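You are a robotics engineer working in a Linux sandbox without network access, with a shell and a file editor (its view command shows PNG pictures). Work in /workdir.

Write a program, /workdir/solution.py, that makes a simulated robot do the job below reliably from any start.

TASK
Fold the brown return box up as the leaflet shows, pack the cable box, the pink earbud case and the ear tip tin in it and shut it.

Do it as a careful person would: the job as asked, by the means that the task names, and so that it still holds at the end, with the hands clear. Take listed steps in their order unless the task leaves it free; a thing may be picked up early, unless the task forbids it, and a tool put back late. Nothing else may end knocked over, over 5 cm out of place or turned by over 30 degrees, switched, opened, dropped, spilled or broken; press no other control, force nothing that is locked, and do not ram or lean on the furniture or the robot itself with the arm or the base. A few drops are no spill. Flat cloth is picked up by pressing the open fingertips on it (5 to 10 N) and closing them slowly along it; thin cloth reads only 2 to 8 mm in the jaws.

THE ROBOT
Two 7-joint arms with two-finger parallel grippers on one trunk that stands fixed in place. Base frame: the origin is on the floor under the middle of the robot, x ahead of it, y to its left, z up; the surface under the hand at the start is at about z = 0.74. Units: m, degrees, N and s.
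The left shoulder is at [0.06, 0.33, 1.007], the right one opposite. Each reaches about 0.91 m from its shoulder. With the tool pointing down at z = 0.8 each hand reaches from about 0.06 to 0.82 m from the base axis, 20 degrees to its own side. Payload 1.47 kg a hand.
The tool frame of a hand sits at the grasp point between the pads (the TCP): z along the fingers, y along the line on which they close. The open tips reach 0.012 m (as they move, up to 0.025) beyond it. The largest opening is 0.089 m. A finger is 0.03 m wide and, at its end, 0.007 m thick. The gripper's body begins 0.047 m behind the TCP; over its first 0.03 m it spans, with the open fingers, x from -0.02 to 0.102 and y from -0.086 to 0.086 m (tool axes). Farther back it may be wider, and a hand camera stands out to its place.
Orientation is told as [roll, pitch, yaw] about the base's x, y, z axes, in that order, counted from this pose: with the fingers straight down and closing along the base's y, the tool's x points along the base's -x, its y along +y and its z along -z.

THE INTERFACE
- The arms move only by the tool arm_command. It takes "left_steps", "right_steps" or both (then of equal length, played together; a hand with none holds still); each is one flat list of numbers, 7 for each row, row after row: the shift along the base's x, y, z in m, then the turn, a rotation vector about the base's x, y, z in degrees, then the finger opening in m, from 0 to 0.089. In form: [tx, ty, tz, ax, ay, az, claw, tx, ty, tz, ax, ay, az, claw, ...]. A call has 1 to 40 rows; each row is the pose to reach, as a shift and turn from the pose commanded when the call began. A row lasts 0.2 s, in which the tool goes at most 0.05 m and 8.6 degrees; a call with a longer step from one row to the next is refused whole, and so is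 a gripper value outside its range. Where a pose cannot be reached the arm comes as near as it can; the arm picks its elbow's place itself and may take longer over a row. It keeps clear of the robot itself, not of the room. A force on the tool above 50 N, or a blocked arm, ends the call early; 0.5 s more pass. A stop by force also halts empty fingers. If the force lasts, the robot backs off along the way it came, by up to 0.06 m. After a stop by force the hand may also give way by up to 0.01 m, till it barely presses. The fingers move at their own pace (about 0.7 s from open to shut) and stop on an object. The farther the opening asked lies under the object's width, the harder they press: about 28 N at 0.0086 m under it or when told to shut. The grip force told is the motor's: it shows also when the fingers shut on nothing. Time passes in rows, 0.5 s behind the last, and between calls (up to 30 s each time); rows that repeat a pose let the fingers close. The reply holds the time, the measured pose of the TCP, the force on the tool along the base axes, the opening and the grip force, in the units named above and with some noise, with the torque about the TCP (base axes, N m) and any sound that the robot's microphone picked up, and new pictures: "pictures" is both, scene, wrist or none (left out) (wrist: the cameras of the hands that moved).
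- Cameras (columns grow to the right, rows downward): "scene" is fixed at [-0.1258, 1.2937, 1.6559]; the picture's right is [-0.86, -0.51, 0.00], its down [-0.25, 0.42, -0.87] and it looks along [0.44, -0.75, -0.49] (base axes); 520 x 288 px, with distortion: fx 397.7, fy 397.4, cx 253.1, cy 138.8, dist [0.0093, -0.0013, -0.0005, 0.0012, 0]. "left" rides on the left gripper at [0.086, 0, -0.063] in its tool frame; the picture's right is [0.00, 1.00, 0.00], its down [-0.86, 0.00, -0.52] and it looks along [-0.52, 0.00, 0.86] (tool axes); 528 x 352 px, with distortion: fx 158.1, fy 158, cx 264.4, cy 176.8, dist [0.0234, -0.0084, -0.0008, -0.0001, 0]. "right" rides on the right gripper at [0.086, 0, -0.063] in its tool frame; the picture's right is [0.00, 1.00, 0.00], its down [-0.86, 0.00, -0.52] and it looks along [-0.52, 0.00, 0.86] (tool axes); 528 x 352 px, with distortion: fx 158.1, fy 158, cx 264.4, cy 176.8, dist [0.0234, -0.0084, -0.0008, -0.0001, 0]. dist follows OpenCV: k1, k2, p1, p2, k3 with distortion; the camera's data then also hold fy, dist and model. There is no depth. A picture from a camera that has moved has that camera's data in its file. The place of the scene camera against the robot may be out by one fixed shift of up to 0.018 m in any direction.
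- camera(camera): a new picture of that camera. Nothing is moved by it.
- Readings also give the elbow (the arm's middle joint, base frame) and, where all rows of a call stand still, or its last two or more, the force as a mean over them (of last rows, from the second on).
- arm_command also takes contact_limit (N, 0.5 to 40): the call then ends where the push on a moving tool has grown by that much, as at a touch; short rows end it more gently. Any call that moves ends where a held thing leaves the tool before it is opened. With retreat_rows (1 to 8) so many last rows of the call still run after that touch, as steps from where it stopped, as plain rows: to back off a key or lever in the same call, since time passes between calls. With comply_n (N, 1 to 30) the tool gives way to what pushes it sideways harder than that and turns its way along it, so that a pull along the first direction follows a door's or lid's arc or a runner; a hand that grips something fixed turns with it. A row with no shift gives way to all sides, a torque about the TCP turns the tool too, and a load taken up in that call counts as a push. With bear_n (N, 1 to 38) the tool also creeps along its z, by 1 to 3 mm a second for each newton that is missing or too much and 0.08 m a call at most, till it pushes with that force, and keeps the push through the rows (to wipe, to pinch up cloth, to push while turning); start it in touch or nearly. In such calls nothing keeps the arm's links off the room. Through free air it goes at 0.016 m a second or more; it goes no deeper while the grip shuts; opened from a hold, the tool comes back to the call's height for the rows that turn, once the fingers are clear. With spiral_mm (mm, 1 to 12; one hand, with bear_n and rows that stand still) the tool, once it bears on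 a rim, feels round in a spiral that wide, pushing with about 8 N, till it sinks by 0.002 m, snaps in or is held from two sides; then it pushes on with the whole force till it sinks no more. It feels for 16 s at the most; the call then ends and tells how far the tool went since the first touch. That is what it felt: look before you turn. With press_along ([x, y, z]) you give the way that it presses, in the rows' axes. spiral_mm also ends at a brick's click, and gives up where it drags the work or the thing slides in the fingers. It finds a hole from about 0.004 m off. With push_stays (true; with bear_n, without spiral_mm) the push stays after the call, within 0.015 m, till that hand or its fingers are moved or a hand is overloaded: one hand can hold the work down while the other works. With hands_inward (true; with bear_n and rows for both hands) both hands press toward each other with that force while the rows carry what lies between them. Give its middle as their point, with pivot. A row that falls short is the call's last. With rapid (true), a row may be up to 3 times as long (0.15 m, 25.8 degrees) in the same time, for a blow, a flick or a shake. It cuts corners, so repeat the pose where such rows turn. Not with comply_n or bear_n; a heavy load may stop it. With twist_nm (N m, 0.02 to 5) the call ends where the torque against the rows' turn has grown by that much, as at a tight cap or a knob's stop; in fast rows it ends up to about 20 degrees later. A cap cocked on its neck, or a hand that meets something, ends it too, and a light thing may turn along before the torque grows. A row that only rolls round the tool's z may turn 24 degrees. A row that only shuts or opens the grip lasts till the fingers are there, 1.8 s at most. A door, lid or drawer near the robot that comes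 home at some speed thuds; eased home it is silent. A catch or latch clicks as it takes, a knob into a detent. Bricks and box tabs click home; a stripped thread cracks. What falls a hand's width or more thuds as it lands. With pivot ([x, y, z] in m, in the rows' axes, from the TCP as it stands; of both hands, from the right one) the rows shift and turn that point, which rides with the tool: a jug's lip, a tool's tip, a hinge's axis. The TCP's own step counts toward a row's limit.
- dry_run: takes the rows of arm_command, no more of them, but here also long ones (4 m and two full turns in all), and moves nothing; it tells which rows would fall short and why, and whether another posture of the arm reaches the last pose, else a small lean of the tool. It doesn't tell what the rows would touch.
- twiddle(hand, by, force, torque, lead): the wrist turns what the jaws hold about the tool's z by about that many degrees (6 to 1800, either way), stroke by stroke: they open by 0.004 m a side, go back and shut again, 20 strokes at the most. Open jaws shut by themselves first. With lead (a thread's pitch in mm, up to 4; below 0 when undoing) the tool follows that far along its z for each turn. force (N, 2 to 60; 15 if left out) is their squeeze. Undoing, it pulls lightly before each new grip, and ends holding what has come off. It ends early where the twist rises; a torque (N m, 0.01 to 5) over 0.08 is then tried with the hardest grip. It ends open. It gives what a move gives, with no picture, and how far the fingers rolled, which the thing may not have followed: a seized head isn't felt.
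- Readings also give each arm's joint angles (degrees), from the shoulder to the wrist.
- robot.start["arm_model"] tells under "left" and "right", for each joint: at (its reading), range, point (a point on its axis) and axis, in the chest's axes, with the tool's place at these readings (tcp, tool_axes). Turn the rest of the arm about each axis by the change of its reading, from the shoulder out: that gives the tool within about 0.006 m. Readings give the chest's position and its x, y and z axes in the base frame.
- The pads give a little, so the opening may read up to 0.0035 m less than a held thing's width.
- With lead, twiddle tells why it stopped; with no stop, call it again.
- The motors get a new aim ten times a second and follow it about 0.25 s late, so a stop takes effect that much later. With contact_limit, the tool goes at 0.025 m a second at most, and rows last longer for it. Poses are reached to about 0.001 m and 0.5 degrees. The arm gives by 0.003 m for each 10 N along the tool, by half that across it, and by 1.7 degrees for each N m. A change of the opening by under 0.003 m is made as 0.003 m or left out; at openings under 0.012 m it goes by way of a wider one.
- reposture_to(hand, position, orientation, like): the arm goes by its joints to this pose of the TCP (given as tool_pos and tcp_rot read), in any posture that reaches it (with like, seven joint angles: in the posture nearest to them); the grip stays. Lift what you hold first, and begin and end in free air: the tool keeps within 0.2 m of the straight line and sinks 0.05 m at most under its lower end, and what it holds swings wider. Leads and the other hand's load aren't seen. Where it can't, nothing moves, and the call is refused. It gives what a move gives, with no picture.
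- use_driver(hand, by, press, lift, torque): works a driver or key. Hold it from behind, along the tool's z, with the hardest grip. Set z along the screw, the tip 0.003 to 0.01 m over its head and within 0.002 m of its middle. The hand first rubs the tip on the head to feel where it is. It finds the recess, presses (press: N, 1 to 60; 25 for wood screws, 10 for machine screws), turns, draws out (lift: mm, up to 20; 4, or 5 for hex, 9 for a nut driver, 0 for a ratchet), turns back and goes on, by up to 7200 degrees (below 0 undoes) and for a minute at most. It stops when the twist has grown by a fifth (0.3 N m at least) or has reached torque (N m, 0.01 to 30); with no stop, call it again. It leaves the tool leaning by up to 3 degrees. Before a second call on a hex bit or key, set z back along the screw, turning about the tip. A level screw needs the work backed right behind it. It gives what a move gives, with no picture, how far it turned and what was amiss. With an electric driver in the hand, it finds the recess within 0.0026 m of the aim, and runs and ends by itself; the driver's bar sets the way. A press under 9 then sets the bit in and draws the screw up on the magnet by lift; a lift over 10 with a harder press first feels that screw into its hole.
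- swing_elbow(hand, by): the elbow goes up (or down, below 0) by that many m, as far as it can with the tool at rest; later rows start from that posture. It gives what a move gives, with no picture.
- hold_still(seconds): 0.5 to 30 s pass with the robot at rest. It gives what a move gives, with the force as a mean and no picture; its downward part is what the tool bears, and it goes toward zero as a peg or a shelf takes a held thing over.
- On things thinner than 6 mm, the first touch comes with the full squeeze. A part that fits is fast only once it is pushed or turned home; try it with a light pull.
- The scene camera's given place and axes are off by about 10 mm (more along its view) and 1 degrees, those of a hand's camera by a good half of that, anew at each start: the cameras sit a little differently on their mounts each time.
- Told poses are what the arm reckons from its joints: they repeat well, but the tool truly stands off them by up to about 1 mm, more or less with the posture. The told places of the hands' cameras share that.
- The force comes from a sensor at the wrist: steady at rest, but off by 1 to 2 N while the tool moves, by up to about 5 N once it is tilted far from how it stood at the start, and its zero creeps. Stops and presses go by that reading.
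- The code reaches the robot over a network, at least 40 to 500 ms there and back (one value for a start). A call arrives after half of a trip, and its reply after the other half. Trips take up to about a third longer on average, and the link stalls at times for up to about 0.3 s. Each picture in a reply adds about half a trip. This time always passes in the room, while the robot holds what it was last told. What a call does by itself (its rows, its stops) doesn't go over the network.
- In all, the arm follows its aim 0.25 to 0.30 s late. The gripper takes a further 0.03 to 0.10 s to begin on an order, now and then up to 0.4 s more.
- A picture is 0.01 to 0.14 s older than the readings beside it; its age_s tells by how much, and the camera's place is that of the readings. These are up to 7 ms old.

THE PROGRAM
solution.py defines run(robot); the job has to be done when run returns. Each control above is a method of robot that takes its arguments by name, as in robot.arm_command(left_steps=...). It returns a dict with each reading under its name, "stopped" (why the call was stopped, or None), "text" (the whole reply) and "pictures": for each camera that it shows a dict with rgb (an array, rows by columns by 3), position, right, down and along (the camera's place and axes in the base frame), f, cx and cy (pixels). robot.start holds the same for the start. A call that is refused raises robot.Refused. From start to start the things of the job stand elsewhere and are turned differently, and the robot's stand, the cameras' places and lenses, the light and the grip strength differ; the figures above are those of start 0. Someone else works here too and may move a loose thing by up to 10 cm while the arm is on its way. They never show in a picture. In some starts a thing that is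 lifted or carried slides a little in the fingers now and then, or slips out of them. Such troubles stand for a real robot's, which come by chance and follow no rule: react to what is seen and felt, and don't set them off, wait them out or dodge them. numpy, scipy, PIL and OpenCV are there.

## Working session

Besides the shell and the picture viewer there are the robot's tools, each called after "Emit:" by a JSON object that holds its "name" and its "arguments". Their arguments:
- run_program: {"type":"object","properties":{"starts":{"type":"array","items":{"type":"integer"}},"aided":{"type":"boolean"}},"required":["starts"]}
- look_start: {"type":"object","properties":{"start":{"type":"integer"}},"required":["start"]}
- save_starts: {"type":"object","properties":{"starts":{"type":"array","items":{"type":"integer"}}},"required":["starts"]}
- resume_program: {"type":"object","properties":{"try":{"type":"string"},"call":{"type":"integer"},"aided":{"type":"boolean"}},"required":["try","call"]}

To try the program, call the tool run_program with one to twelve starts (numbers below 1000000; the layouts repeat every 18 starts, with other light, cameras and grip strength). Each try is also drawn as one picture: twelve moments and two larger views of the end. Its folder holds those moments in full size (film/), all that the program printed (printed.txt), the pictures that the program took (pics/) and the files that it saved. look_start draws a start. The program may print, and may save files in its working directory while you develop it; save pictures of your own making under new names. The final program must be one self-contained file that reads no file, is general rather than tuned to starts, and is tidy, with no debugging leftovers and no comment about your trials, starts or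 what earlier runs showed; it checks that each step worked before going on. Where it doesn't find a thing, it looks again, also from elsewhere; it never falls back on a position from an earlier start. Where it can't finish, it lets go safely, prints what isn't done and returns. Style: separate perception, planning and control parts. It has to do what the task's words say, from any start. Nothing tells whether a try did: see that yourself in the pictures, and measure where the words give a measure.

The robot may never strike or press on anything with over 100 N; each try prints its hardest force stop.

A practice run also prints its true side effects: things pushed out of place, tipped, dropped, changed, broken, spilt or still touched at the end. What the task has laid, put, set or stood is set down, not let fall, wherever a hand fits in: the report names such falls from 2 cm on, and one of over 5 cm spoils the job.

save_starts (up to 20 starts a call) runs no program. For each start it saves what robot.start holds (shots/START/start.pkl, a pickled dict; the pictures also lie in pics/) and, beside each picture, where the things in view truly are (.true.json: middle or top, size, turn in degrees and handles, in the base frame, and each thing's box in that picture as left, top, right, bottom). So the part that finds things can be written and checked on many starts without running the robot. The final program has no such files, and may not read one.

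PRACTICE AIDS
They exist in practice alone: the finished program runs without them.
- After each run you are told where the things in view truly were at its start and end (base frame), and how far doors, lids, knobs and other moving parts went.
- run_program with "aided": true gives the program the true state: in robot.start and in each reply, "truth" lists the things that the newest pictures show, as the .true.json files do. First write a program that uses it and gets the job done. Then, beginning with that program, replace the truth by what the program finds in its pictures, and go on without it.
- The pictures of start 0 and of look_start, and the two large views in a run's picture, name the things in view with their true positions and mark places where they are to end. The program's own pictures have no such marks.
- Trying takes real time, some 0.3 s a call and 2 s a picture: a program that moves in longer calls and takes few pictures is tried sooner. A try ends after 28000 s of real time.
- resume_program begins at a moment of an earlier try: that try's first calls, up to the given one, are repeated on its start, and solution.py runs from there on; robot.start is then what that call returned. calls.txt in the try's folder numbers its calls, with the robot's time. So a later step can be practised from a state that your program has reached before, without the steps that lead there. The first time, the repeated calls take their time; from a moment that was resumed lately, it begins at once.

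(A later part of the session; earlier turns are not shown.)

Emit:
{"name": "run_program", "arguments": {"starts": [31026,31027,47000,47001,47002,47003,47004,47005,47006,47007,47008,47009], "aided": false}}

```text
start 31026: the program ran to its end; ended at 1053 s after 406 calls; force stops 0; side effects: none; picture: runs/069_start31026/film.png
truly, at the start (base frame, m): brown return box middle [0.469, -0.068, 0.741], turned -62.0 degrees; cable box middle [0.553, -0.308, 0.749], turned -105.0 degrees; brown return box inside top [0.471, -0.067, 0.743], turned -62.0 degrees; pink earbud case middle [0.41, 0.196, 0.751], turned 74.0 degrees; ear tip tin middle [0.385, -0.311, 0.748], turned -47.0 degrees; brown return box left back ear middle [0.491, 0.076, 0.741], turned to 0.0 degrees (shut 90.0, open 0.0); brown return box right front ear middle [0.446, -0.212, 0.741], turned to -0.0 degrees (shut 90.0, open 0.0); brown return box left side middle [0.415, 0.035, 0.741], turned to 0.0 degrees (shut 90.0, open 0.0); brown return box left lid wing middle [0.571, 0.105, 0.741], turned to 0.0 degrees (shut 90.0, open 0.0); brown return box right side middle [0.524, -0.171, 0.741], turned to 0.0 degrees (shut 90.0, open 0.0); brown return box back wall middle [0.546, -0.027, 0.741], turned to -0.0 degrees (shut 90.0, open 0.0); brown return box left front ear middle [0.337, -0.006, 0.741], turned to -0.0 degrees (shut 90.0, open 0.0); brown return box lid middle [0.618, 0.011, 0.741], turned to -0.0 degrees (shut 90.0, open 0.0); brown return box inner wall middle [0.343, -0.135, 0.741], turned to -0.0 degrees (shut 90.0, open 0.0); brown return box wall top middle [0.367, -0.122, 0.741], turned to -0.0 degrees (shut 90.0, open 0.0); brown return box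 front wall middle [0.392, -0.108, 0.741], turned to -0.0 degrees (shut 90.0, open 0.0)
truly, at the end (base frame, m): brown return box inside top [0.496, 0.028, 0.743], turned 179.0 degrees; green lead middle [0.419, 0.334, 0.742]; green narrow plug middle [0.529, 0.308, 0.744], turned -90.0 degrees; green wide plug middle [0.53, 0.36, 0.744], turned -90.0 degrees; blue lead middle [0.42, 0.452, 0.742]; blue narrow plug middle [0.529, 0.426, 0.744], turned -90.0 degrees; blue wide plug middle [0.53, 0.478, 0.744], turned -90.0 degrees; brown return box wall top middle [0.497, 0.088, 0.792], turned to 83.5 degrees (shut 90.0, open 0.0); brown return box back wall middle [0.495, -0.033, 0.767], turned to 87.5 degrees (shut 90.0, open 0.0); brown return box front wall middle [0.497, 0.091, 0.767], turned to 89.5 degrees (shut 90.0, open 0.0); brown return box inner wall middle [0.497, 0.084, 0.768], turned to 95.6 degrees (shut 90.0, open 0.0); brown return box lid flap middle [0.497, 0.079, 0.77], turned to 86.8 degrees (shut 90.0, open 0.0); repaired phone middle [0.701, 0.302, 0.783], turned -90.0 degrees; repaired phone middle [0.701, 0.386, 0.783], turned -90.0 degrees; brown return box lid middle [0.496, 0.022, 0.791], turned to 92.9 degrees (shut 90.0, open 0.0); brown return box right side middle [0.405, 0.031, 0.767], turned to 91.4 degrees (shut 90.0, open 0.0)
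truly, parts that move: brown return box left back ear turns from 90 (shut) to 0 (open) degrees: 0 at the start, -72.6 to 159.3 on the way, 89.5 at the end; brown return box right front ear turns from 90 (shut) to 0 (open) degrees: -0 at the start, -71.1 to 157.5 on the way, 89.6 at the end; brown return box left side turns from 90 (shut) to 0 (open) degrees: 0 at the start, 0 to 159 on the way, 91.4 at the end; brown return box left lid wing turns from 90 (shut) to 0 (open) degrees: 0 at the start, 0 to 163.7 on the way, 95.6 at the end; brown return box right side turns from 90 (shut) to 0 (open) degrees: 0 at the start, 0 to 158.6 on the way, 91.4 at the end; brown return box back wall turns from 90 (shut) to 0 (open) degrees: -0 at the start, -1.2 to 90.6 on the way, 87.5 at the end; brown return box left front ear turns from 90 (shut) to 0 (open) degrees: -0 at the start, -72.7 to 158.4 on the way, 89.6 at the end; brown return box lid turns from 90 (shut) to 0 (open) degrees: -0 at the start, -0.2 to 92.9 on the way, 92.9 at the end
raise the right side: stopped in row 5 (right hand): the held thing left the tool; the commanded pose is now the measured one
pack the cable box: the jaws missed the cable box
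pack the cable box: stopped in row 21 (right hand): the held thing left the tool; the commanded pose is now the measured one

start 31027: the program ran to its end; ended at 845 s after 371 calls; force stops 0; side effects: none; picture: runs/069_start31027/film.png
truly, at the start (base frame, m): brown return box middle [0.435, -0.039, 0.741], turned -115.0 degrees; cable box middle [0.46, -0.249, 0.749], turned -28.0 degrees; brown return box inside top [0.437, -0.039, 0.743], turned -115.0 degrees; pink earbud case middle [0.323, 0.188, 0.751], turned -126.0 degrees; ear tip tin middle [0.376, -0.232, 0.748], turned 103.0 degrees; brown return box left front ear middle [0.404, 0.104, 0.741], turned to -0.0 degrees (shut 90.0, open 0.0); brown return box front wall middle [0.356, -0.002, 0.741], turned to -0.0 degrees (shut 90.0, open 0.0); brown return box wall top middle [0.33, 0.009, 0.741], turned to -0.0 degrees (shut 90.0, open 0.0); brown return box inner wall middle [0.305, 0.021, 0.741], turned to -0.0 degrees (shut 90.0, open 0.0); brown return box left side middle [0.484, 0.068, 0.741], turned to 0.0 degrees (shut 90.0, open 0.0); brown return box right back ear middle [0.465, -0.18, 0.741], turned to 0.0 degrees (shut 90.0, open 0.0); brown return box right side middle [0.387, -0.145, 0.741], turned to 0.0 degrees (shut 90.0, open 0.0); brown return box left back ear middle [0.562, 0.031, 0.741], turned to 0.0 degrees (shut 90.0, open 0.0); brown return box back wall middle [0.514, -0.075, 0.741], turned to -0.0 degrees (shut 90.0, open 0.0); brown return box right front ear middle [0.307, -0.108, 0.741], turned to -0.0 degrees (shut 90.0, open 0.0); brown return box right lid wing middle [0.547, -0.206, 0.741], turned to 0.0 degrees (shut 90.0, open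 0.0)
truly, at the end (base frame, m): brown return box inside top [0.502, 0.024, 0.743], turned 179.0 degrees; green narrow plug middle [0.479, 0.358, 0.744], turned -90.0 degrees; green lead middle [0.369, 0.384, 0.742]; green wide plug middle [0.48, 0.41, 0.744], turned -90.0 degrees; blue narrow plug middle [0.479, 0.476, 0.744], turned -90.0 degrees; repaired phone middle [0.651, 0.352, 0.783], turned -90.0 degrees; blue lead middle [0.37, 0.502, 0.742]; brown return box wall top middle [0.503, 0.084, 0.792], turned to 83.4 degrees (shut 90.0, open 0.0); blue wide plug middle [0.48, 0.528, 0.744], turned -90.0 degrees; brown return box back wall middle [0.5, -0.037, 0.767], turned to 87.5 degrees (shut 90.0, open 0.0); brown return box front wall middle [0.503, 0.087, 0.767], turned to 89.5 degrees (shut 90.0, open 0.0); repaired phone middle [0.651, 0.436, 0.783], turned -90.0 degrees; brown return box inner wall middle [0.503, 0.08, 0.768], turned to 95.7 degrees (shut 90.0, open 0.0); brown return box lid middle [0.501, 0.018, 0.791], turned to 92.6 degrees (shut 90.0, open 0.0); brown return box right side middle [0.411, 0.027, 0.767], turned to 91.4 degrees (shut 90.0, open 0.0); brown return box left lid wing middle [0.587, 0.02, 0.773], turned to 95.1 degrees (shut 90.0, open 0.0)
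truly, parts that move: brown return box left front ear turns from 90 (shut) to 0 (open) degrees: -0 at the start, -71.6 to 158.8 on the way, 89.6 at the end; brown return box front wall turns from 90 (shut) to 0 (open) degrees: -0 at the start, -0.1 to 90.5 on the way, 89.5 at the end; brown return box wall top turns from 90 (shut) to 0 (open) degrees: -0 at the start, -0 to 98.9 on the way, 83.4 at the end; brown return box inner wall turns from 90 (shut) to 0 (open) degrees: -0 at the start, -0 to 109.2 on the way, 95.7 at the end; brown return box left side turns from 90 (shut) to 0 (open) degrees: 0 at the start, 0 to 158.7 on the way, 91.4 at the end; brown return box right back ear turns from 90 (shut) to 0 (open) degrees: 0 at the start, -73.7 to 161.4 on the way, 89.5 at the end; brown return box right side turns from 90 (shut) to 0 (open) degrees: 0 at the start, 0 to 159.4 on the way, 91.4 at the end; brown return box left back ear turns from 90 (shut) to 0 (open) degrees: 0 at the start, -71.6 to 159.6 on the way, 89.5 at the end
pack the earbud case: a finger met something beside the earbud case

start 47000: the program ran to its end; ended at 796 s after 337 calls; force stops 0; side effects: none; picture: runs/069_start47000/film.png
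truly, at the start (base frame, m): brown return box middle [0.428, -0.032, 0.741], turned -98.0 degrees; cable box middle [0.369, -0.221, 0.749], turned -45.0 degrees; brown return box inside top [0.429, -0.032, 0.743], turned -98.0 degrees; pink earbud case middle [0.276, 0.256, 0.751], turned 116.0 degrees; ear tip tin middle [0.256, -0.192, 0.748], turned -156.0 degrees; brown return box left side middle [0.443, 0.084, 0.741], turned to 0.0 degrees (shut 90.0, open 0.0); brown return box left front ear middle [0.357, 0.095, 0.741], turned to -0.0 degrees (shut 90.0, open 0.0); brown return box left back ear middle [0.529, 0.072, 0.741], turned to 0.0 degrees (shut 90.0, open 0.0); brown return box front wall middle [0.342, -0.02, 0.741], turned to -0.0 degrees (shut 90.0, open 0.0); brown return box left lid wing middle [0.611, 0.049, 0.741], turned to 0.0 degrees (shut 90.0, open 0.0); brown return box back wall middle [0.514, -0.044, 0.741], turned to -0.0 degrees (shut 90.0, open 0.0); brown return box wall top middle [0.314, -0.016, 0.741], turned to -0.0 degrees (shut 90.0, open 0.0); brown return box right back ear middle [0.497, -0.159, 0.741], turned to 0.0 degrees (shut 90.0, open 0.0); brown return box right side middle [0.412, -0.147, 0.741], turned to 0.0 degrees (shut 90.0, open 0.0); brown return box inner wall middle [0.286, -0.013, 0.741], turned to -0.0 degrees (shut 90.0, open 0.0); brown return box right lid wing middle [0.583, -0.159, 0.741], turned to 0.0 degrees (shut 90.0, open 0.0)
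truly, at the end (base frame, m): brown return box inside top [0.477, 0.028, 0.743], turned -179.0 degrees; green narrow plug middle [0.429, 0.408, 0.744], turned -90.0 degrees; green wide plug middle [0.43, 0.46, 0.744], turned -90.0 degrees; repaired phone middle [0.601, 0.402, 0.783], turned -90.0 degrees; green lead middle [0.319, 0.434, 0.742]; brown return box wall top middle [0.476, 0.088, 0.792], turned to 83.7 degrees (shut 90.0, open 0.0); blue narrow plug middle [0.429, 0.526, 0.744], turned -90.0 degrees; repaired phone middle [0.601, 0.486, 0.783], turned -90.0 degrees; brown return box front wall middle [0.476, 0.092, 0.767], turned to 89.5 degrees (shut 90.0, open 0.0); brown return box back wall middle [0.478, -0.033, 0.767], turned to 87.4 degrees (shut 90.0, open 0.0); brown return box inner wall middle [0.476, 0.084, 0.768], turned to 95.4 degrees (shut 90.0, open 0.0); brown return box lid flap middle [0.476, 0.08, 0.772], turned to 87.5 degrees (shut 90.0, open 0.0); brown return box lid middle [0.477, 0.023, 0.792], turned to 92.1 degrees (shut 90.0, open 0.0); blue lead middle [0.32, 0.552, 0.742]; brown return box right side middle [0.386, 0.028, 0.767], turned to 91.4 degrees (shut 90.0, open 0.0); repaired phone middle [0.601, 0.57, 0.783], turned -90.0 degrees
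truly, parts that move: brown return box left side turns from 90 (shut) to 0 (open) degrees: 0 at the start, 0 to 159.1 on the way, 91.3 at the end; brown return box left front ear turns from 90 (shut) to 0 (open) degrees: -0 at the start, -72.9 to 158.5 on the way, 89.6 at the end; brown return box left back ear turns from 90 (shut) to 0 (open) degrees: 0 at the start, -72.9 to 161.4 on the way, 89.5 at the end; brown return box front wall turns from 90 (shut) to 0 (open) degrees: -0 at the start, -0.1 to 90.6 on the way, 89.5 at the end; brown return box left lid wing turns from 90 (shut) to 0 (open) degrees: 0 at the start, 0 to 162 on the way, 94.3 at the end; brown return box back wall turns from 90 (shut) to 0 (open) degrees: -0 at the start, -1.4 to 90.6 on the way, 87.4 at the end; brown return box wall top turns from 90 (shut) to 0 (open) degrees: -0 at the start, -0 to 98.8 on the way, 83.7 at the end; brown return box right back ear turns from 90 (shut) to 0 (open) degrees: 0 at the start, -74.4 to 160.5 on the way, 89.5 at the end

start 47001: the program ran to its end; ended at 846 s after 366 calls; force stops 0; side effects: none; picture: runs/069_start47001/film.png
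truly, at the start (base frame, m): brown return box middle [0.371, -0.061, 0.741], turned -98.0 degrees; cable box middle [0.463, -0.267, 0.749], turned 150.0 degrees; brown return box inside top [0.372, -0.061, 0.743], turned -98.0 degrees; pink earbud case middle [0.326, 0.202, 0.751], turned 140.0 degrees; ear tip tin middle [0.357, -0.26, 0.748], turned 70.0 degrees; brown return box right side middle [0.354, -0.177, 0.741], turned to 0.0 degrees (shut 90.0, open 0.0); brown return box right front ear middle [0.268, -0.164, 0.741], turned to -0.0 degrees (shut 90.0, open 0.0); brown return box right back ear middle [0.44, -0.189, 0.741], turned to 0.0 degrees (shut 90.0, open 0.0); brown return box left back ear middle [0.472, 0.042, 0.741], turned to 0.0 degrees (shut 90.0, open 0.0); brown return box left side middle [0.387, 0.054, 0.741], turned to 0.0 degrees (shut 90.0, open 0.0); brown return box front wall middle [0.285, -0.049, 0.741], turned to -0.0 degrees (shut 90.0, open 0.0); brown return box left lid wing middle [0.555, 0.019, 0.741], turned to 0.0 degrees (shut 90.0, open 0.0); brown return box wall top middle [0.257, -0.045, 0.741], turned to -0.0 degrees (shut 90.0, open 0.0); brown return box left front ear middle [0.301, 0.067, 0.741], turned to -0.0 degrees (shut 90.0, open 0.0); brown return box inner wall middle [0.229, -0.041, 0.741], turned to -0.0 degrees (shut 90.0, open 0.0); brown return box right lid wing middle [0.525, -0.19, 0.741], turned to 0.0 degrees (shut 90.0, open 0.0)
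truly, at the end (base frame, m): brown return box inside top [0.504, 0.023, 0.743], turned -179.0 degrees; green narrow plug middle [0.479, 0.308, 0.744], turned -90.0 degrees; green wide plug middle [0.48, 0.36, 0.744], turned -90.0 degrees; green lead middle [0.369, 0.334, 0.742]; blue narrow plug middle [0.479, 0.426, 0.744], turned -90.0 degrees; blue lead middle [0.37, 0.452, 0.742]; blue wide plug middle [0.48, 0.478, 0.744], turned -90.0 degrees; repaired phone middle [0.651, 0.302, 0.783], turned -90.0 degrees; repaired phone middle [0.651, 0.386, 0.783], turned -90.0 degrees; brown return box wall top middle [0.503, 0.084, 0.792], turned to 84.2 degrees (shut 90.0, open 0.0); brown return box front wall middle [0.503, 0.087, 0.767], turned to 89.5 degrees (shut 90.0, open 0.0); brown return box back wall middle [0.504, -0.038, 0.767], turned to 87.5 degrees (shut 90.0, open 0.0); brown return box inner wall middle [0.503, 0.08, 0.768], turned to 94.9 degrees (shut 90.0, open 0.0); brown return box lid flap middle [0.503, 0.075, 0.771], turned to 87.3 degrees (shut 90.0, open 0.0); repaired phone middle [0.651, 0.47, 0.783], turned -90.0 degrees; brown return box lid middle [0.504, 0.018, 0.792], turned to 92.3 degrees (shut 90.0, open 0.0)
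truly, parts that move: brown return box right side turns from 90 (shut) to 0 (open) degrees: 0 at the start, 0 to 159.3 on the way, 91.4 at the end; brown return box right front ear turns from 90 (shut) to 0 (open) degrees: -0 at the start, -73.5 to 160.6 on the way, 89.6 at the end; brown return box right back ear turns from 90 (shut) to 0 (open) degrees: 0 at the start, -73.4 to 161.3 on the way, 89.5 at the end; brown return box left back ear turns from 90 (shut) to 0 (open) degrees: 0 at the start, -73.2 to 160.3 on the way, 89.5 at the end; brown return box left side turns from 90 (shut) to 0 (open) degrees: 0 at the start, 0 to 159.2 on the way, 91.4 at the end; brown return box front wall turns from 90 (shut) to 0 (open) degrees: -0 at the start, -0.1 to 90.6 on the way, 89.5 at the end; brown return box left lid wing turns from 90 (shut) to 0 (open) degrees: 0 at the start, 0 to 161.8 on the way, 93.9 at the end; brown return box wall top turns from 90 (shut) to 0 (open) degrees: -0 at the start, -0 to 98.8 on the way, 84.2 at the end

start 47002: the program ran to its end; ended at 931 s after 385 calls; force stops 0; side effects: none; picture: runs/069_start47002/film.png
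truly, at the start (base frame, m): brown return box middle [0.539, -0.29, 0.741], turned 173.0 degrees; cable box middle [0.299, -0.355, 0.749], turned -95.0 degrees; brown return box inside top [0.539, -0.292, 0.743], turned 173.0 degrees; pink earbud case middle [0.302, -0.034, 0.751], turned 0.0 degrees; ear tip tin middle [0.35, -0.214, 0.748], turned 44.0 degrees; brown return box right front ear middle [0.434, -0.189, 0.741], turned to -0.0 degrees (shut 90.0, open 0.0); brown return box inner wall middle [0.556, -0.148, 0.741], turned to 0.0 degrees (shut 90.0, open 0.0); brown return box wall top middle [0.553, -0.176, 0.741], turned to 0.0 degrees (shut 90.0, open 0.0); brown return box front wall middle [0.549, -0.204, 0.741], turned to -0.0 degrees (shut 90.0, open 0.0); brown return box right lid wing middle [0.414, -0.448, 0.741], turned to 0.0 degrees (shut 90.0, open 0.0); brown return box right side middle [0.423, -0.276, 0.741], turned to -0.0 degrees (shut 90.0, open 0.0); brown return box lid flap middle [0.51, -0.534, 0.741], turned to -0.0 degrees (shut 90.0, open 0.0); brown return box lid middle [0.519, -0.457, 0.741], turned to -0.0 degrees (shut 90.0, open 0.0); brown return box right back ear middle [0.413, -0.362, 0.741], turned to 0.0 degrees (shut 90.0, open 0.0); brown return box back wall middle [0.529, -0.376, 0.741], turned to -0.0 degrees (shut 90.0, open 0.0); brown return box left front ear middle [0.665, -0.217, 0.741], turned to -0.0 degrees (shut 90.0, open 0.0)
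truly, at the end (base frame, m): brown return box inside top [0.478, 0.003, 0.743], turned 180.0 degrees; green wide plug middle [0.43, 0.31, 0.744], turned -90.0 degrees; green narrow plug middle [0.429, 0.258, 0.744], turned -90.0 degrees; blue narrow plug middle [0.429, 0.376, 0.744], turned -90.0 degrees; green lead middle [0.319, 0.284, 0.742]; blue wide plug middle [0.43, 0.428, 0.744], turned -90.0 degrees; repaired phone middle [0.601, 0.336, 0.783], turned -90.0 degrees; repaired phone middle [0.601, 0.252, 0.783], turned -90.0 degrees; blue lead middle [0.32, 0.402, 0.742]; repaired phone middle [0.601, 0.42, 0.783], turned -90.0 degrees; brown return box wall top middle [0.478, 0.064, 0.792], turned to 83.4 degrees (shut 90.0, open 0.0); brown return box back wall middle [0.477, -0.058, 0.767], turned to 87.5 degrees (shut 90.0, open 0.0); brown return box front wall middle [0.478, 0.067, 0.767], turned to 89.5 degrees (shut 90.0, open 0.0); brown return box inner wall middle [0.478, 0.06, 0.768], turned to 95.8 degrees (shut 90.0, open 0.0); brown return box lid middle [0.477, -0.002, 0.791], turned to 92.6 degrees (shut 90.0, open 0.0); brown return box right side middle [0.387, 0.006, 0.767], turned to 91.4 degrees (shut 90.0, open 0.0)
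truly, parts that move: brown return box right front ear turns from 90 (shut) to 0 (open) degrees: -0 at the start, -74.2 to 157.8 on the way, 89.6 at the end; brown return box inner wall turns from 90 (shut) to 0 (open) degrees: 0 at the start, 0 to 109.3 on the way, 95.8 at the end; brown return box wall top turns from 90 (shut) to 0 (open) degrees: 0 at the start, 0 to 98.5 on the way, 83.4 at the end; brown return box front wall turns from 90 (shut) to 0 (open) degrees: -0 at the start, -0.1 to 90.5 on the way, 89.5 at the end; brown return box right lid wing turns from 90 (shut) to 0 (open) degrees: 0 at the start, 0 to 162.9 on the way, 95.1 at the end; brown return box right side turns from 90 (shut) to 0 (open) degrees: -0 at the start, -0 to 159.5 on the way, 91.4 at the end; brown return box lid flap turns from 90 (shut) to 0 (open) degrees: -0 at the start, -0 to 105.4 on the way, 87.1 at the end; brown return box lid turns from 90 (shut) to 0 (open) degrees: -0 at the start, -0.3 to 92.6 on the way, 92.6 at the end
raise the right side: the jaws missed the earbud case

start 47003: the program ran to its end; ended at 829 s after 339 calls; force stops 0; side effects: none; picture: runs/069_start47003/film.png
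truly, at the start (base frame, m): brown return box middle [0.447, -0.126, 0.741], turned -57.0 degrees; cable box middle [0.445, -0.359, 0.749], turned -34.0 degrees; brown return box inside top [0.448, -0.125, 0.743], turned -57.0 degrees; pink earbud case middle [0.405, 0.154, 0.751], turned -12.0 degrees; ear tip tin middle [0.581, -0.331, 0.748], turned 22.0 degrees; brown return box right front ear middle [0.436, -0.271, 0.741], turned to -0.0 degrees (shut 90.0, open 0.0); brown return box right side middle [0.51, -0.224, 0.741], turned to -0.0 degrees (shut 90.0, open 0.0); brown return box inner wall middle [0.326, -0.203, 0.741], turned to -0.0 degrees (shut 90.0, open 0.0); brown return box wall top middle [0.35, -0.188, 0.741], turned to -0.0 degrees (shut 90.0, open 0.0); brown return box front wall middle [0.374, -0.173, 0.741], turned to -0.0 degrees (shut 90.0, open 0.0); brown return box left side middle [0.384, -0.028, 0.741], turned to 0.0 degrees (shut 90.0, open 0.0); brown return box left back ear middle [0.457, 0.019, 0.741], turned to 0.0 degrees (shut 90.0, open 0.0); brown return box right back ear middle [0.582, -0.178, 0.741], turned to 0.0 degrees (shut 90.0, open 0.0); brown return box left front ear middle [0.31, -0.075, 0.741], turned to -0.0 degrees (shut 90.0, open 0.0); brown return box left lid wing middle [0.534, 0.055, 0.741], turned to 0.0 degrees (shut 90.0, open 0.0); brown return box back wall middle [0.52, -0.079, 0.741], turned to -0.0 degrees (shut 90.0, open 0.0)
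truly, at the end (base frame, m): brown return box middle [0.503, 0.007, 0.741], turned -180.0 degrees; brown return box inside top [0.503, 0.005, 0.743], turned -180.0 degrees; green lead middle [0.419, 0.284, 0.742]; green wide plug middle [0.53, 0.31, 0.744], turned -90.0 degrees; green narrow plug middle [0.529, 0.258, 0.744], turned -90.0 degrees; blue lead middle [0.42, 0.402, 0.742]; blue narrow plug middle [0.529, 0.376, 0.744], turned -90.0 degrees; blue wide plug middle [0.53, 0.428, 0.744], turned -90.0 degrees; brown return box wall top middle [0.503, 0.066, 0.792], turned to 83.1 degrees (shut 90.0, open 0.0); brown return box front wall middle [0.503, 0.069, 0.767], turned to 89.5 degrees (shut 90.0, open 0.0); brown return box back wall middle [0.504, -0.056, 0.767], turned to 87.5 degrees (shut 90.0, open 0.0); brown return box inner wall middle [0.503, 0.062, 0.768], turned to 96.0 degrees (shut 90.0, open 0.0); repaired phone middle [0.701, 0.336, 0.783], turned -90.0 degrees; repaired phone middle [0.701, 0.252, 0.783], turned -90.0 degrees; brown return box lid middle [0.503, 0.0, 0.792], turned to 92.4 degrees (shut 90.0, open 0.0); brown return box right side middle [0.412, 0.007, 0.767], turned to 91.3 degrees (shut 90.0, open 0.0)
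truly, parts that move: brown return box right front ear turns from 90 (shut) to 0 (open) degrees: -0 at the start, -71.9 to 158.4 on the way, 89.6 at the end; brown return box right side turns from 90 (shut) to 0 (open) degrees: -0 at the start, -0 to 158.8 on the way, 91.3 at the end; brown return box inner wall turns from 90 (shut) to 0 (open) degrees: -0 at the start, -0 to 109.2 on the way, 96 at the end; brown return box wall top turns from 90 (shut) to 0 (open) degrees: -0 at the start, -0 to 98.7 on the way, 83.1 at the end; brown return box front wall turns from 90 (shut) to 0 (open) degrees: -0 at the start, -0 to 90.6 on the way, 89.5 at the end; brown return box left side turns from 90 (shut) to 0 (open) degrees: 0 at the start, 0 to 159 on the way, 91.4 at the end; brown return box left back ear turns from 90 (shut) to 0 (open) degrees: 0 at the start, -72.5 to 160.3 on the way, 89.5 at the end; brown return box right back ear turns from 90 (shut) to 0 (open) degrees: 0 at the start, -71.8 to 160.4 on the way, 89.5 at the end

start 47004: the program ran to its end; ended at 821 s after 349 calls; force stops 0; side effects: none; picture: runs/069_start47004/film.png
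truly, at the start (base frame, m): brown return box middle [0.467, -0.02, 0.741], turned -91.0 degrees; cable box middle [0.39, -0.194, 0.749], turned -149.0 degrees; brown return box inside top [0.468, -0.02, 0.743], turned -91.0 degrees; pink earbud case middle [0.346, 0.255, 0.751], turned -137.0 degrees; ear tip tin middle [0.297, -0.146, 0.748], turned 17.0 degrees; brown return box left front ear middle [0.381, 0.097, 0.741], turned to -0.0 degrees (shut 90.0, open 0.0); brown return box left side middle [0.468, 0.096, 0.741], turned to 0.0 degrees (shut 90.0, open 0.0); brown return box left back ear middle [0.555, 0.095, 0.741], turned to 0.0 degrees (shut 90.0, open 0.0); green narrow plug middle [0.479, 0.358, 0.744], turned -90.0 degrees; green lead middle [0.37, 0.384, 0.742]; brown return box right back ear middle [0.551, -0.138, 0.741], turned to 0.0 degrees (shut 90.0, open 0.0); brown return box front wall middle [0.38, -0.019, 0.741], turned to -0.0 degrees (shut 90.0, open 0.0); brown return box wall top middle [0.352, -0.019, 0.741], turned to -0.0 degrees (shut 90.0, open 0.0); brown return box right lid wing middle [0.636, -0.128, 0.741], turned to 0.0 degrees (shut 90.0, open 0.0); green wide plug middle [0.48, 0.41, 0.744], turned -90.0 degrees; brown return box inner wall middle [0.324, -0.018, 0.741], turned to -0.0 degrees (shut 90.0, open 0.0)
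truly, at the end (base frame, m): brown return box inside top [0.502, 0.027, 0.743], turned 180.0 degrees; green narrow plug middle [0.479, 0.358, 0.744], turned -90.0 degrees; green lead middle [0.37, 0.384, 0.742]; green wide plug middle [0.48, 0.41, 0.744], turned -90.0 degrees; blue narrow plug middle [0.479, 0.476, 0.744], turned -90.0 degrees; repaired phone middle [0.651, 0.352, 0.783], turned -90.0 degrees; blue lead middle [0.37, 0.502, 0.742]; brown return box wall top middle [0.502, 0.088, 0.792], turned to 83.7 degrees (shut 90.0, open 0.0); blue wide plug middle [0.48, 0.528, 0.744], turned -90.0 degrees; brown return box back wall middle [0.502, -0.034, 0.767], turned to 87.5 degrees (shut 90.0, open 0.0); brown return box front wall middle [0.502, 0.091, 0.767], turned to 89.5 degrees (shut 90.0, open 0.0); repaired phone middle [0.651, 0.436, 0.783], turned -90.0 degrees; brown return box inner wall middle [0.502, 0.084, 0.768], turned to 95.5 degrees (shut 90.0, open 0.0); brown return box lid flap middle [0.502, 0.079, 0.771], turned to 87.4 degrees (shut 90.0, open 0.0); brown return box lid middle [0.502, 0.022, 0.792], turned to 92.3 degrees (shut 90.0, open 0.0); brown return box right side middle [0.411, 0.029, 0.767], turned to 91.3 degrees (shut 90.0, open 0.0)
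truly, parts that move: brown return box left front ear turns from 90 (shut) to 0 (open) degrees: -0 at the start, -72.2 to 161 on the way, 89.6 at the end; brown return box left side turns from 90 (shut) to 0 (open) degrees: 0 at the start, 0 to 158.9 on the way, 91.3 at the end; brown return box left back ear turns from 90 (shut) to 0 (open) degrees: 0 at the start, -72.1 to 159.6 on the way, 89.5 at the end; brown return box right back ear turns from 90 (shut) to 0 (open) degrees: 0 at the start, -72.6 to 162.7 on the way, 89.5 at the end; brown return box front wall turns from 90 (shut) to 0 (open) degrees: -0 at the start, -0.1 to 90.6 on the way, 89.5 at the end; brown return box wall top turns from 90 (shut) to 0 (open) degrees: -0 at the start, -0 to 98.6 on the way, 83.7 at the end; brown return box right lid wing turns from 90 (shut) to 0 (open) degrees: 0 at the start, 0 to 162.9 on the way, 94.6 at the end; brown return box inner wall turns from 90 (shut) to 0 (open) degrees: -0 at the start, -0 to 108.9 on the way, 95.5 at the end

start 47005: the program ran to its end; ended at 915 s after 369 calls; force stops 0; side effects: none; picture: runs/069_start47005/film.png
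truly, at the start (base frame, m): brown return box middle [0.424, 0.017, 0.741], turned -72.0 degrees; cable box middle [0.414, -0.201, 0.749], turned -50.0 degrees; brown return box inside top [0.426, 0.017, 0.743], turned -72.0 degrees; pink earbud case middle [0.332, 0.221, 0.751], turned -81.0 degrees; ear tip tin middle [0.304, -0.174, 0.748], turned -15.0 degrees; brown return box left back ear middle [0.471, 0.154, 0.741], turned to 0.0 degrees (shut 90.0, open 0.0); brown return box left side middle [0.389, 0.128, 0.741], turned to 0.0 degrees (shut 90.0, open 0.0); brown return box left lid wing middle [0.555, 0.169, 0.741], turned to 0.0 degrees (shut 90.0, open 0.0); brown return box back wall middle [0.507, 0.043, 0.741], turned to -0.0 degrees (shut 90.0, open 0.0); brown return box left front ear middle [0.306, 0.101, 0.741], turned to -0.0 degrees (shut 90.0, open 0.0); brown return box lid middle [0.585, 0.068, 0.741], turned to -0.0 degrees (shut 90.0, open 0.0); brown return box right front ear middle [0.377, -0.121, 0.741], turned to -0.0 degrees (shut 90.0, open 0.0); brown return box front wall middle [0.342, -0.01, 0.741], turned to -0.0 degrees (shut 90.0, open 0.0); brown return box right side middle [0.46, -0.094, 0.741], turned to 0.0 degrees (shut 90.0, open 0.0); brown return box wall top middle [0.315, -0.018, 0.741], turned to -0.0 degrees (shut 90.0, open 0.0); brown return box lid flap middle [0.658, 0.092, 0.741], turned to 0.0 degrees (shut 90.0, open 0.0)
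truly, at the end (base frame, m): brown return box inside top [0.503, 0.022, 0.743], turned -179.0 degrees; green narrow plug middle [0.479, 0.408, 0.744], turned -90.0 degrees; green lead middle [0.369, 0.434, 0.742]; green wide plug middle [0.48, 0.46, 0.744], turned -90.0 degrees; brown return box wall top middle [0.502, 0.082, 0.792], turned to 85.1 degrees (shut 90.0, open 0.0); repaired phone middle [0.651, 0.402, 0.783], turned -90.0 degrees; blue narrow plug middle [0.479, 0.526, 0.744], turned -90.0 degrees; brown return box back wall middle [0.505, -0.039, 0.767], turned to 87.5 degrees (shut 90.0, open 0.0); brown return box front wall middle [0.502, 0.086, 0.767], turned to 89.4 degrees (shut 90.0, open 0.0); brown return box inner wall middle [0.502, 0.079, 0.767], turned to 94.0 degrees (shut 90.0, open 0.0); blue lead middle [0.37, 0.552, 0.742]; brown return box lid middle [0.503, 0.017, 0.791], turned to 92.7 degrees (shut 90.0, open 0.0); brown return box right lid wing middle [0.418, 0.018, 0.773], turned to 94.8 degrees (shut 90.0, open 0.0); blue wide plug middle [0.48, 0.578, 0.744], turned -90.0 degrees; brown return box right side middle [0.412, 0.022, 0.767], turned to 91.4 degrees (shut 90.0, open 0.0); duster middle [0.483, -0.566, 0.761], its own corners [[0.441, -0.484, 0.751], [0.48, -0.535, 0.741], [0.583, -0.622, 0.754], [0.447, -0.492, 0.762]], 21% lying open
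truly, parts that move: brown return box left back ear turns from 90 (shut) to 0 (open) degrees: 0 at the start, -73.1 to 159.4 on the way, 89.5 at the end; brown return box left side turns from 90 (shut) to 0 (open) degrees: 0 at the start, 0 to 159.2 on the way, 91.4 at the end; brown return box left lid wing turns from 90 (shut) to 0 (open) degrees: 0 at the start, 0 to 162 on the way, 94.7 at the end; brown return box back wall turns from 90 (shut) to 0 (open) degrees: -0 at the start, -1.5 to 90.5 on the way, 87.5 at the end; brown return box left front ear turns from 90 (shut) to 0 (open) degrees: -0 at the start, -73.1 to 157.3 on the way, 89.6 at the end; brown return box lid turns from 90 (shut) to 0 (open) degrees: -0 at the start, -0.1 to 92.7 on the way, 92.7 at the end; brown return box right front ear turns from 90 (shut) to 0 (open) degrees: -0 at the start, -72.9 to 160.6 on the way, 89.6 at the end; brown return box front wall turns from 90 (shut) to 0 (open) degrees: -0 at the start, -0.1 to 90.5 on the way, 89.4 at the end
raise the right side: a finger met something beside the cable box

start 47006: the program ran to its end; ended at 887 s after 367 calls; force stops 0; side effects: none; picture: runs/069_start47006/film.png
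truly, at the start (base frame, m): brown return box middle [0.431, -0.007, 0.741], turned -63.0 degrees; cable box middle [0.549, -0.223, 0.749], turned 19.0 degrees; brown return box inside top [0.433, -0.006, 0.743], turned -63.0 degrees; pink earbud case middle [0.457, 0.219, 0.751], turned -46.0 degrees; ear tip tin middle [0.652, -0.107, 0.748], turned -77.0 degrees; brown return box right front ear middle [0.407, -0.151, 0.741], turned to -0.0 degrees (shut 90.0, open 0.0); brown return box right side middle [0.485, -0.111, 0.741], turned to -0.0 degrees (shut 90.0, open 0.0); brown return box left back ear middle [0.455, 0.136, 0.741], turned to 0.0 degrees (shut 90.0, open 0.0); brown return box left side middle [0.378, 0.097, 0.741], turned to 0.0 degrees (shut 90.0, open 0.0); brown return box right back ear middle [0.561, -0.071, 0.741], turned to 0.0 degrees (shut 90.0, open 0.0); brown return box left lid wing middle [0.535, 0.165, 0.741], turned to 0.0 degrees (shut 90.0, open 0.0); brown return box front wall middle [0.354, -0.047, 0.741], turned to -0.0 degrees (shut 90.0, open 0.0); brown return box wall top middle [0.329, -0.06, 0.741], turned to -0.0 degrees (shut 90.0, open 0.0); brown return box inner wall middle [0.304, -0.072, 0.741], turned to -0.0 degrees (shut 90.0, open 0.0); brown return box back wall middle [0.508, 0.033, 0.741], turned to -0.0 degrees (shut 90.0, open 0.0); brown return box left front ear middle [0.3, 0.057, 0.741], turned to -0.0 degrees (shut 90.0, open 0.0)
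truly, at the end (base frame, m): brown return box inside top [0.502, 0.026, 0.743], turned -180.0 degrees; green lead middle [0.419, 0.434, 0.742]; green narrow plug middle [0.529, 0.408, 0.744], turned -90.0 degrees; green wide plug middle [0.53, 0.46, 0.744], turned -90.0 degrees; brown return box wall top middle [0.501, 0.086, 0.792], turned to 84.4 degrees (shut 90.0, open 0.0); brown return box front wall middle [0.501, 0.089, 0.767], turned to 89.5 degrees (shut 90.0, open 0.0); brown return box back wall middle [0.502, -0.035, 0.767], turned to 87.4 degrees (shut 90.0, open 0.0); brown return box inner wall middle [0.501, 0.082, 0.768], turned to 94.7 degrees (shut 90.0, open 0.0); brown return box lid flap middle [0.501, 0.078, 0.772], turned to 87.7 degrees (shut 90.0, open 0.0); blue narrow plug middle [0.529, 0.526, 0.744], turned -90.0 degrees; blue lead middle [0.42, 0.552, 0.742]; repaired phone middle [0.701, 0.402, 0.783], turned -90.0 degrees; brown return box lid middle [0.502, 0.02, 0.792], turned to 91.9 degrees (shut 90.0, open 0.0); brown return box right lid wing middle [0.416, 0.023, 0.774], turned to 94.6 degrees (shut 90.0, open 0.0); brown return box right side middle [0.411, 0.027, 0.767], turned to 91.3 degrees (shut 90.0, open 0.0); repaired phone middle [0.701, 0.486, 0.783], turned -90.0 degrees
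truly, parts that move: brown return box right front ear turns from 90 (shut) to 0 (open) degrees: -0 at the start, -72.3 to 160.3 on the way, 89.6 at the end; brown return box right side turns from 90 (shut) to 0 (open) degrees: -0 at the start, -0 to 158.9 on the way, 91.3 at the end; brown return box left back ear turns from 90 (shut) to 0 (open) degrees: 0 at the start, -73.2 to 159.7 on the way, 89.5 at the end; brown return box left side turns from 90 (shut) to 0 (open) degrees: 0 at the start, 0 to 159.2 on the way, 91.4 at the end; brown return box right back ear turns from 90 (shut) to 0 (open) degrees: 0 at the start, -72.2 to 161.1 on the way, 89.5 at the end; brown return box left lid wing turns from 90 (shut) to 0 (open) degrees: 0 at the start, 0 to 163 on the way, 94.7 at the end; brown return box front wall turns from 90 (shut) to 0 (open) degrees: -0 at the start, -0.1 to 90.6 on the way, 89.5 at the end; brown return box wall top turns from 90 (shut) to 0 (open) degrees: -0 at the start, -0 to 98.4 on the way, 84.4 at the end

start 47007: the program ran to its end; ended at 835 s after 351 calls; force stops 0; side effects: none; picture: runs/069_start47007/film.png
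truly, at the start (base frame, m): brown return box middle [0.499, -0.136, 0.741], turned -64.0 degrees; cable box middle [0.651, -0.302, 0.749], turned -105.0 degrees; brown return box inside top [0.5, -0.135, 0.743], turned -64.0 degrees; pink earbud case middle [0.451, 0.182, 0.751], turned 70.0 degrees; ear tip tin middle [0.422, -0.342, 0.748], turned 170.0 degrees; brown return box left back ear middle [0.525, 0.006, 0.741], turned to 0.0 degrees (shut 90.0, open 0.0); brown return box left side middle [0.448, -0.031, 0.741], turned to -0.0 degrees (shut 90.0, open 0.0); brown return box left lid wing middle [0.606, 0.034, 0.741], turned to 0.0 degrees (shut 90.0, open 0.0); brown return box left front ear middle [0.369, -0.07, 0.741], turned to -0.0 degrees (shut 90.0, open 0.0); brown return box back wall middle [0.577, -0.098, 0.741], turned to -0.0 degrees (shut 90.0, open 0.0); brown return box right front ear middle [0.472, -0.279, 0.741], turned to -0.0 degrees (shut 90.0, open 0.0); brown return box lid middle [0.65, -0.062, 0.741], turned to -0.0 degrees (shut 90.0, open 0.0); brown return box front wall middle [0.421, -0.174, 0.741], turned to -0.0 degrees (shut 90.0, open 0.0); green lead middle [0.47, 0.284, 0.742]; brown return box wall top middle [0.396, -0.187, 0.741], turned to -0.0 degrees (shut 90.0, open 0.0); green narrow plug middle [0.579, 0.258, 0.744], turned -90.0 degrees
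truly, at the end (base frame, m): brown return box inside top [0.511, 0.009, 0.743], turned -179.0 degrees; green lead middle [0.47, 0.284, 0.742]; blue lead middle [0.47, 0.402, 0.742]; green wide plug middle [0.58, 0.31, 0.744], turned -90.0 degrees; green narrow plug middle [0.579, 0.258, 0.744], turned -90.0 degrees; blue narrow plug middle [0.579, 0.376, 0.744], turned -90.0 degrees; blue wide plug middle [0.58, 0.428, 0.744], turned -90.0 degrees; brown return box wall top middle [0.51, 0.069, 0.792], turned to 84.0 degrees (shut 90.0, open 0.0); brown return box front wall middle [0.51, 0.072, 0.767], turned to 89.5 degrees (shut 90.0, open 0.0); brown return box back wall middle [0.511, -0.052, 0.767], turned to 87.5 degrees (shut 90.0, open 0.0); brown return box inner wall middle [0.51, 0.065, 0.768], turned to 95.2 degrees (shut 90.0, open 0.0); brown return box lid flap middle [0.51, 0.061, 0.77], turned to 87.0 degrees (shut 90.0, open 0.0); brown return box lid middle [0.511, 0.004, 0.791], turned to 92.7 degrees (shut 90.0, open 0.0); brown return box right side middle [0.42, 0.01, 0.767], turned to 91.4 degrees (shut 90.0, open 0.0); repaired phone middle [0.751, 0.336, 0.783], turned -90.0 degrees; repaired phone middle [0.751, 0.252, 0.783], turned -90.0 degrees
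truly, parts that move: brown return box left back ear turns from 90 (shut) to 0 (open) degrees: 0 at the start, -71 to 161 on the way, 89.5 at the end; brown return box left side turns from 90 (shut) to 0 (open) degrees: -0 at the start, -0 to 158.5 on the way, 91.3 at the end; brown return box left lid wing turns from 90 (shut) to 0 (open) degrees: 0 at the start, 0 to 162.4 on the way, 93.9 at the end; brown return box left front ear turns from 90 (shut) to 0 (open) degrees: -0 at the start, -71 to 160 on the way, 89.6 at the end; brown return box back wall turns from 90 (shut) to 0 (open) degrees: -0 at the start, -1.1 to 90.5 on the way, 87.5 at the end; brown return box right front ear turns from 90 (shut) to 0 (open) degrees: -0 at the start, -70.8 to 159.7 on the way, 89.6 at the end; brown return box lid turns from 90 (shut) to 0 (open) degrees: -0 at the start, -0.7 to 92.7 on the way, 92.7 at the end; brown return box front wall turns from 90 (shut) to 0 (open) degrees: -0 at the start, -0.1 to 90.6 on the way, 89.5 at the end

start 47008: the program ran to its end; ended at 914 s after 350 calls; force stops 0; side effects: none; picture: runs/069_start47008/film.png
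truly, at the start (base frame, m): brown return box middle [0.487, 0.007, 0.741], turned -72.0 degrees; cable box middle [0.381, -0.27, 0.749], turned 175.0 degrees; brown return box inside top [0.489, 0.007, 0.743], turned -72.0 degrees; pink earbud case middle [0.428, 0.248, 0.751], turned -151.0 degrees; ear tip tin middle [0.67, -0.169, 0.748], turned -50.0 degrees; brown return box left side middle [0.451, 0.118, 0.741], turned to 0.0 degrees (shut 90.0, open 0.0); brown return box left front ear middle [0.368, 0.091, 0.741], turned to -0.0 degrees (shut 90.0, open 0.0); brown return box left back ear middle [0.533, 0.144, 0.741], turned to 0.0 degrees (shut 90.0, open 0.0); brown return box right front ear middle [0.44, -0.131, 0.741], turned to -0.0 degrees (shut 90.0, open 0.0); brown return box front wall middle [0.405, -0.02, 0.741], turned to -0.0 degrees (shut 90.0, open 0.0); brown return box back wall middle [0.57, 0.034, 0.741], turned to -0.0 degrees (shut 90.0, open 0.0); brown return box left lid wing middle [0.618, 0.16, 0.741], turned to 0.0 degrees (shut 90.0, open 0.0); brown return box right side middle [0.523, -0.104, 0.741], turned to 0.0 degrees (shut 90.0, open 0.0); brown return box wall top middle [0.378, -0.029, 0.741], turned to -0.0 degrees (shut 90.0, open 0.0); brown return box inner wall middle [0.351, -0.037, 0.741], turned to -0.0 degrees (shut 90.0, open 0.0); green narrow plug middle [0.529, 0.358, 0.744], turned -90.0 degrees
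truly, at the end (base frame, m): brown return box inside top [0.499, 0.024, 0.743], turned -179.0 degrees; green lead middle [0.419, 0.384, 0.742]; green narrow plug middle [0.529, 0.358, 0.744], turned -90.0 degrees; green wide plug middle [0.53, 0.41, 0.744], turned -90.0 degrees; blue lead middle [0.42, 0.502, 0.742]; blue narrow plug middle [0.529, 0.476, 0.744], turned -90.0 degrees; brown return box wall top middle [0.499, 0.084, 0.792], turned to 83.7 degrees (shut 90.0, open 0.0); brown return box front wall middle [0.498, 0.088, 0.767], turned to 89.5 degrees (shut 90.0, open 0.0); brown return box back wall middle [0.5, -0.037, 0.767], turned to 87.5 degrees (shut 90.0, open 0.0); brown return box inner wall middle [0.499, 0.081, 0.768], turned to 95.4 degrees (shut 90.0, open 0.0); blue wide plug middle [0.53, 0.528, 0.744], turned -90.0 degrees; repaired phone middle [0.701, 0.352, 0.783], turned -90.0 degrees; brown return box lid middle [0.499, 0.019, 0.792], turned to 92.5 degrees (shut 90.0, open 0.0); repaired phone middle [0.701, 0.436, 0.783], turned -90.0 degrees; brown return box right side middle [0.408, 0.025, 0.767], turned to 91.4 degrees (shut 90.0, open 0.0); brown return box left lid wing middle [0.585, 0.023, 0.773], turned to 95.1 degrees (shut 90.0, open 0.0)
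truly, parts that move: brown return box left side turns from 90 (shut) to 0 (open) degrees: 0 at the start, 0 to 159 on the way, 91.3 at the end; brown return box left front ear turns from 90 (shut) to 0 (open) degrees: -0 at the start, -72.6 to 159.1 on the way, 89.6 at the end; brown return box left back ear turns from 90 (shut) to 0 (open) degrees: 0 at the start, -72.6 to 159.4 on the way, 89.5 at the end; brown return box right front ear turns from 90 (shut) to 0 (open) degrees: -0 at the start, -73 to 160.8 on the way, 89.6 at the end; brown return box front wall turns from 90 (shut) to 0 (open) degrees: -0 at the start, -0.1 to 90.6 on the way, 89.5 at the end; brown return box back wall turns from 90 (shut) to 0 (open) degrees: -0 at the start, -1.3 to 90.6 on the way, 87.5 at the end; brown return box left lid wing turns from 90 (shut) to 0 (open) degrees: 0 at the start, 0 to 162.3 on the way, 95.1 at the end; brown return box right side turns from 90 (shut) to 0 (open) degrees: 0 at the start, 0 to 159.2 on the way, 91.4 at the end

start 47009: the program ran to its end; ended at 802 s after 326 calls; force stops 0; side effects: none; picture: runs/069_start47009/film.png
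truly, at the start (base frame, m): brown return box middle [0.384, -0.099, 0.741], turned -98.0 degrees; cable box middle [0.27, -0.309, 0.749], turned -34.0 degrees; brown return box inside top [0.386, -0.099, 0.743], turned -98.0 degrees; pink earbud case middle [0.278, 0.164, 0.751], turned 30.0 degrees; ear tip tin middle [0.354, -0.307, 0.748], turned 15.0 degrees; brown return box left back ear middle [0.486, 0.004, 0.741], turned to 0.0 degrees (shut 90.0, open 0.0); brown return box left side middle [0.401, 0.017, 0.741], turned to 0.0 degrees (shut 90.0, open 0.0); brown return box left lid wing middle [0.569, -0.019, 0.741], turned to 0.0 degrees (shut 90.0, open 0.0); brown return box back wall middle [0.47, -0.111, 0.741], turned to -0.0 degrees (shut 90.0, open 0.0); brown return box left front ear middle [0.314, 0.029, 0.741], turned to -0.0 degrees (shut 90.0, open 0.0); brown return box lid middle [0.551, -0.123, 0.741], turned to -0.0 degrees (shut 90.0, open 0.0); brown return box front wall middle [0.298, -0.086, 0.741], turned to -0.0 degrees (shut 90.0, open 0.0); brown return box wall top middle [0.27, -0.082, 0.741], turned to -0.0 degrees (shut 90.0, open 0.0); duster middle [0.433, -0.716, 0.761], its own corners [[0.391, -0.634, 0.751], [0.43, -0.685, 0.741], [0.533, -0.773, 0.754], [0.397, -0.642, 0.762]], 21% lying open; brown return box lid flap middle [0.627, -0.134, 0.741], turned to 0.0 degrees (shut 90.0, open 0.0); repaired phone middle [0.601, 0.252, 0.783], turned -90.0 degrees
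truly, at the end (base frame, m): brown return box inside top [0.476, 0.0, 0.743], turned 180.0 degrees; green wide plug middle [0.43, 0.31, 0.744], turned -90.0 degrees; green narrow plug middle [0.429, 0.258, 0.744], turned -90.0 degrees; blue narrow plug middle [0.429, 0.376, 0.744], turned -90.0 degrees; green lead middle [0.319, 0.284, 0.742]; repaired phone middle [0.601, 0.252, 0.783], turned -90.0 degrees; repaired phone middle [0.601, 0.336, 0.783], turned -90.0 degrees; blue wide plug middle [0.43, 0.428, 0.744], turned -90.0 degrees; blue lead middle [0.32, 0.402, 0.742]; repaired phone middle [0.601, 0.42, 0.783], turned -90.0 degrees; brown return box wall top middle [0.477, 0.06, 0.792], turned to 83.8 degrees (shut 90.0, open 0.0); brown return box back wall middle [0.476, -0.061, 0.767], turned to 87.7 degrees (shut 90.0, open 0.0); brown return box front wall middle [0.477, 0.063, 0.767], turned to 89.5 degrees (shut 90.0, open 0.0); brown return box inner wall middle [0.477, 0.056, 0.768], turned to 95.4 degrees (shut 90.0, open 0.0); brown return box lid middle [0.476, -0.005, 0.789], turned to 95.1 degrees (shut 90.0, open 0.0); brown return box right side middle [0.385, 0.002, 0.767], turned to 91.3 degrees (shut 90.0, open 0.0)
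truly, parts that move: brown return box left back ear turns from 90 (shut) to 0 (open) degrees: 0 at the start, -72.6 to 160.8 on the way, 89.5 at the end; brown return box left side turns from 90 (shut) to 0 (open) degrees: 0 at the start, 0 to 159 on the way, 91.4 at the end; brown return box left lid wing turns from 90 (shut) to 0 (open) degrees: 0 at the start, 0 to 162.8 on the way, 94.6 at the end; brown return box back wall turns from 90 (shut) to 0 (open) degrees: -0 at the start, -1.2 to 90.6 on the way, 87.7 at the end; brown return box left front ear turns from 90 (shut) to 0 (open) degrees: -0 at the start, -72.7 to 161.3 on the way, 89.6 at the end; brown return box lid turns from 90 (shut) to 0 (open) degrees: -0 at the start, -0.5 to 95.1 on the way, 95.1 at the end; brown return box front wall turns from 90 (shut) to 0 (open) degrees: -0 at the start, -0.1 to 90.6 on the way, 89.5 at the end; brown return box wall top turns from 90 (shut) to 0 (open) degrees: -0 at the start, -0 to 98.3 on the way, 83.8 at the end
```

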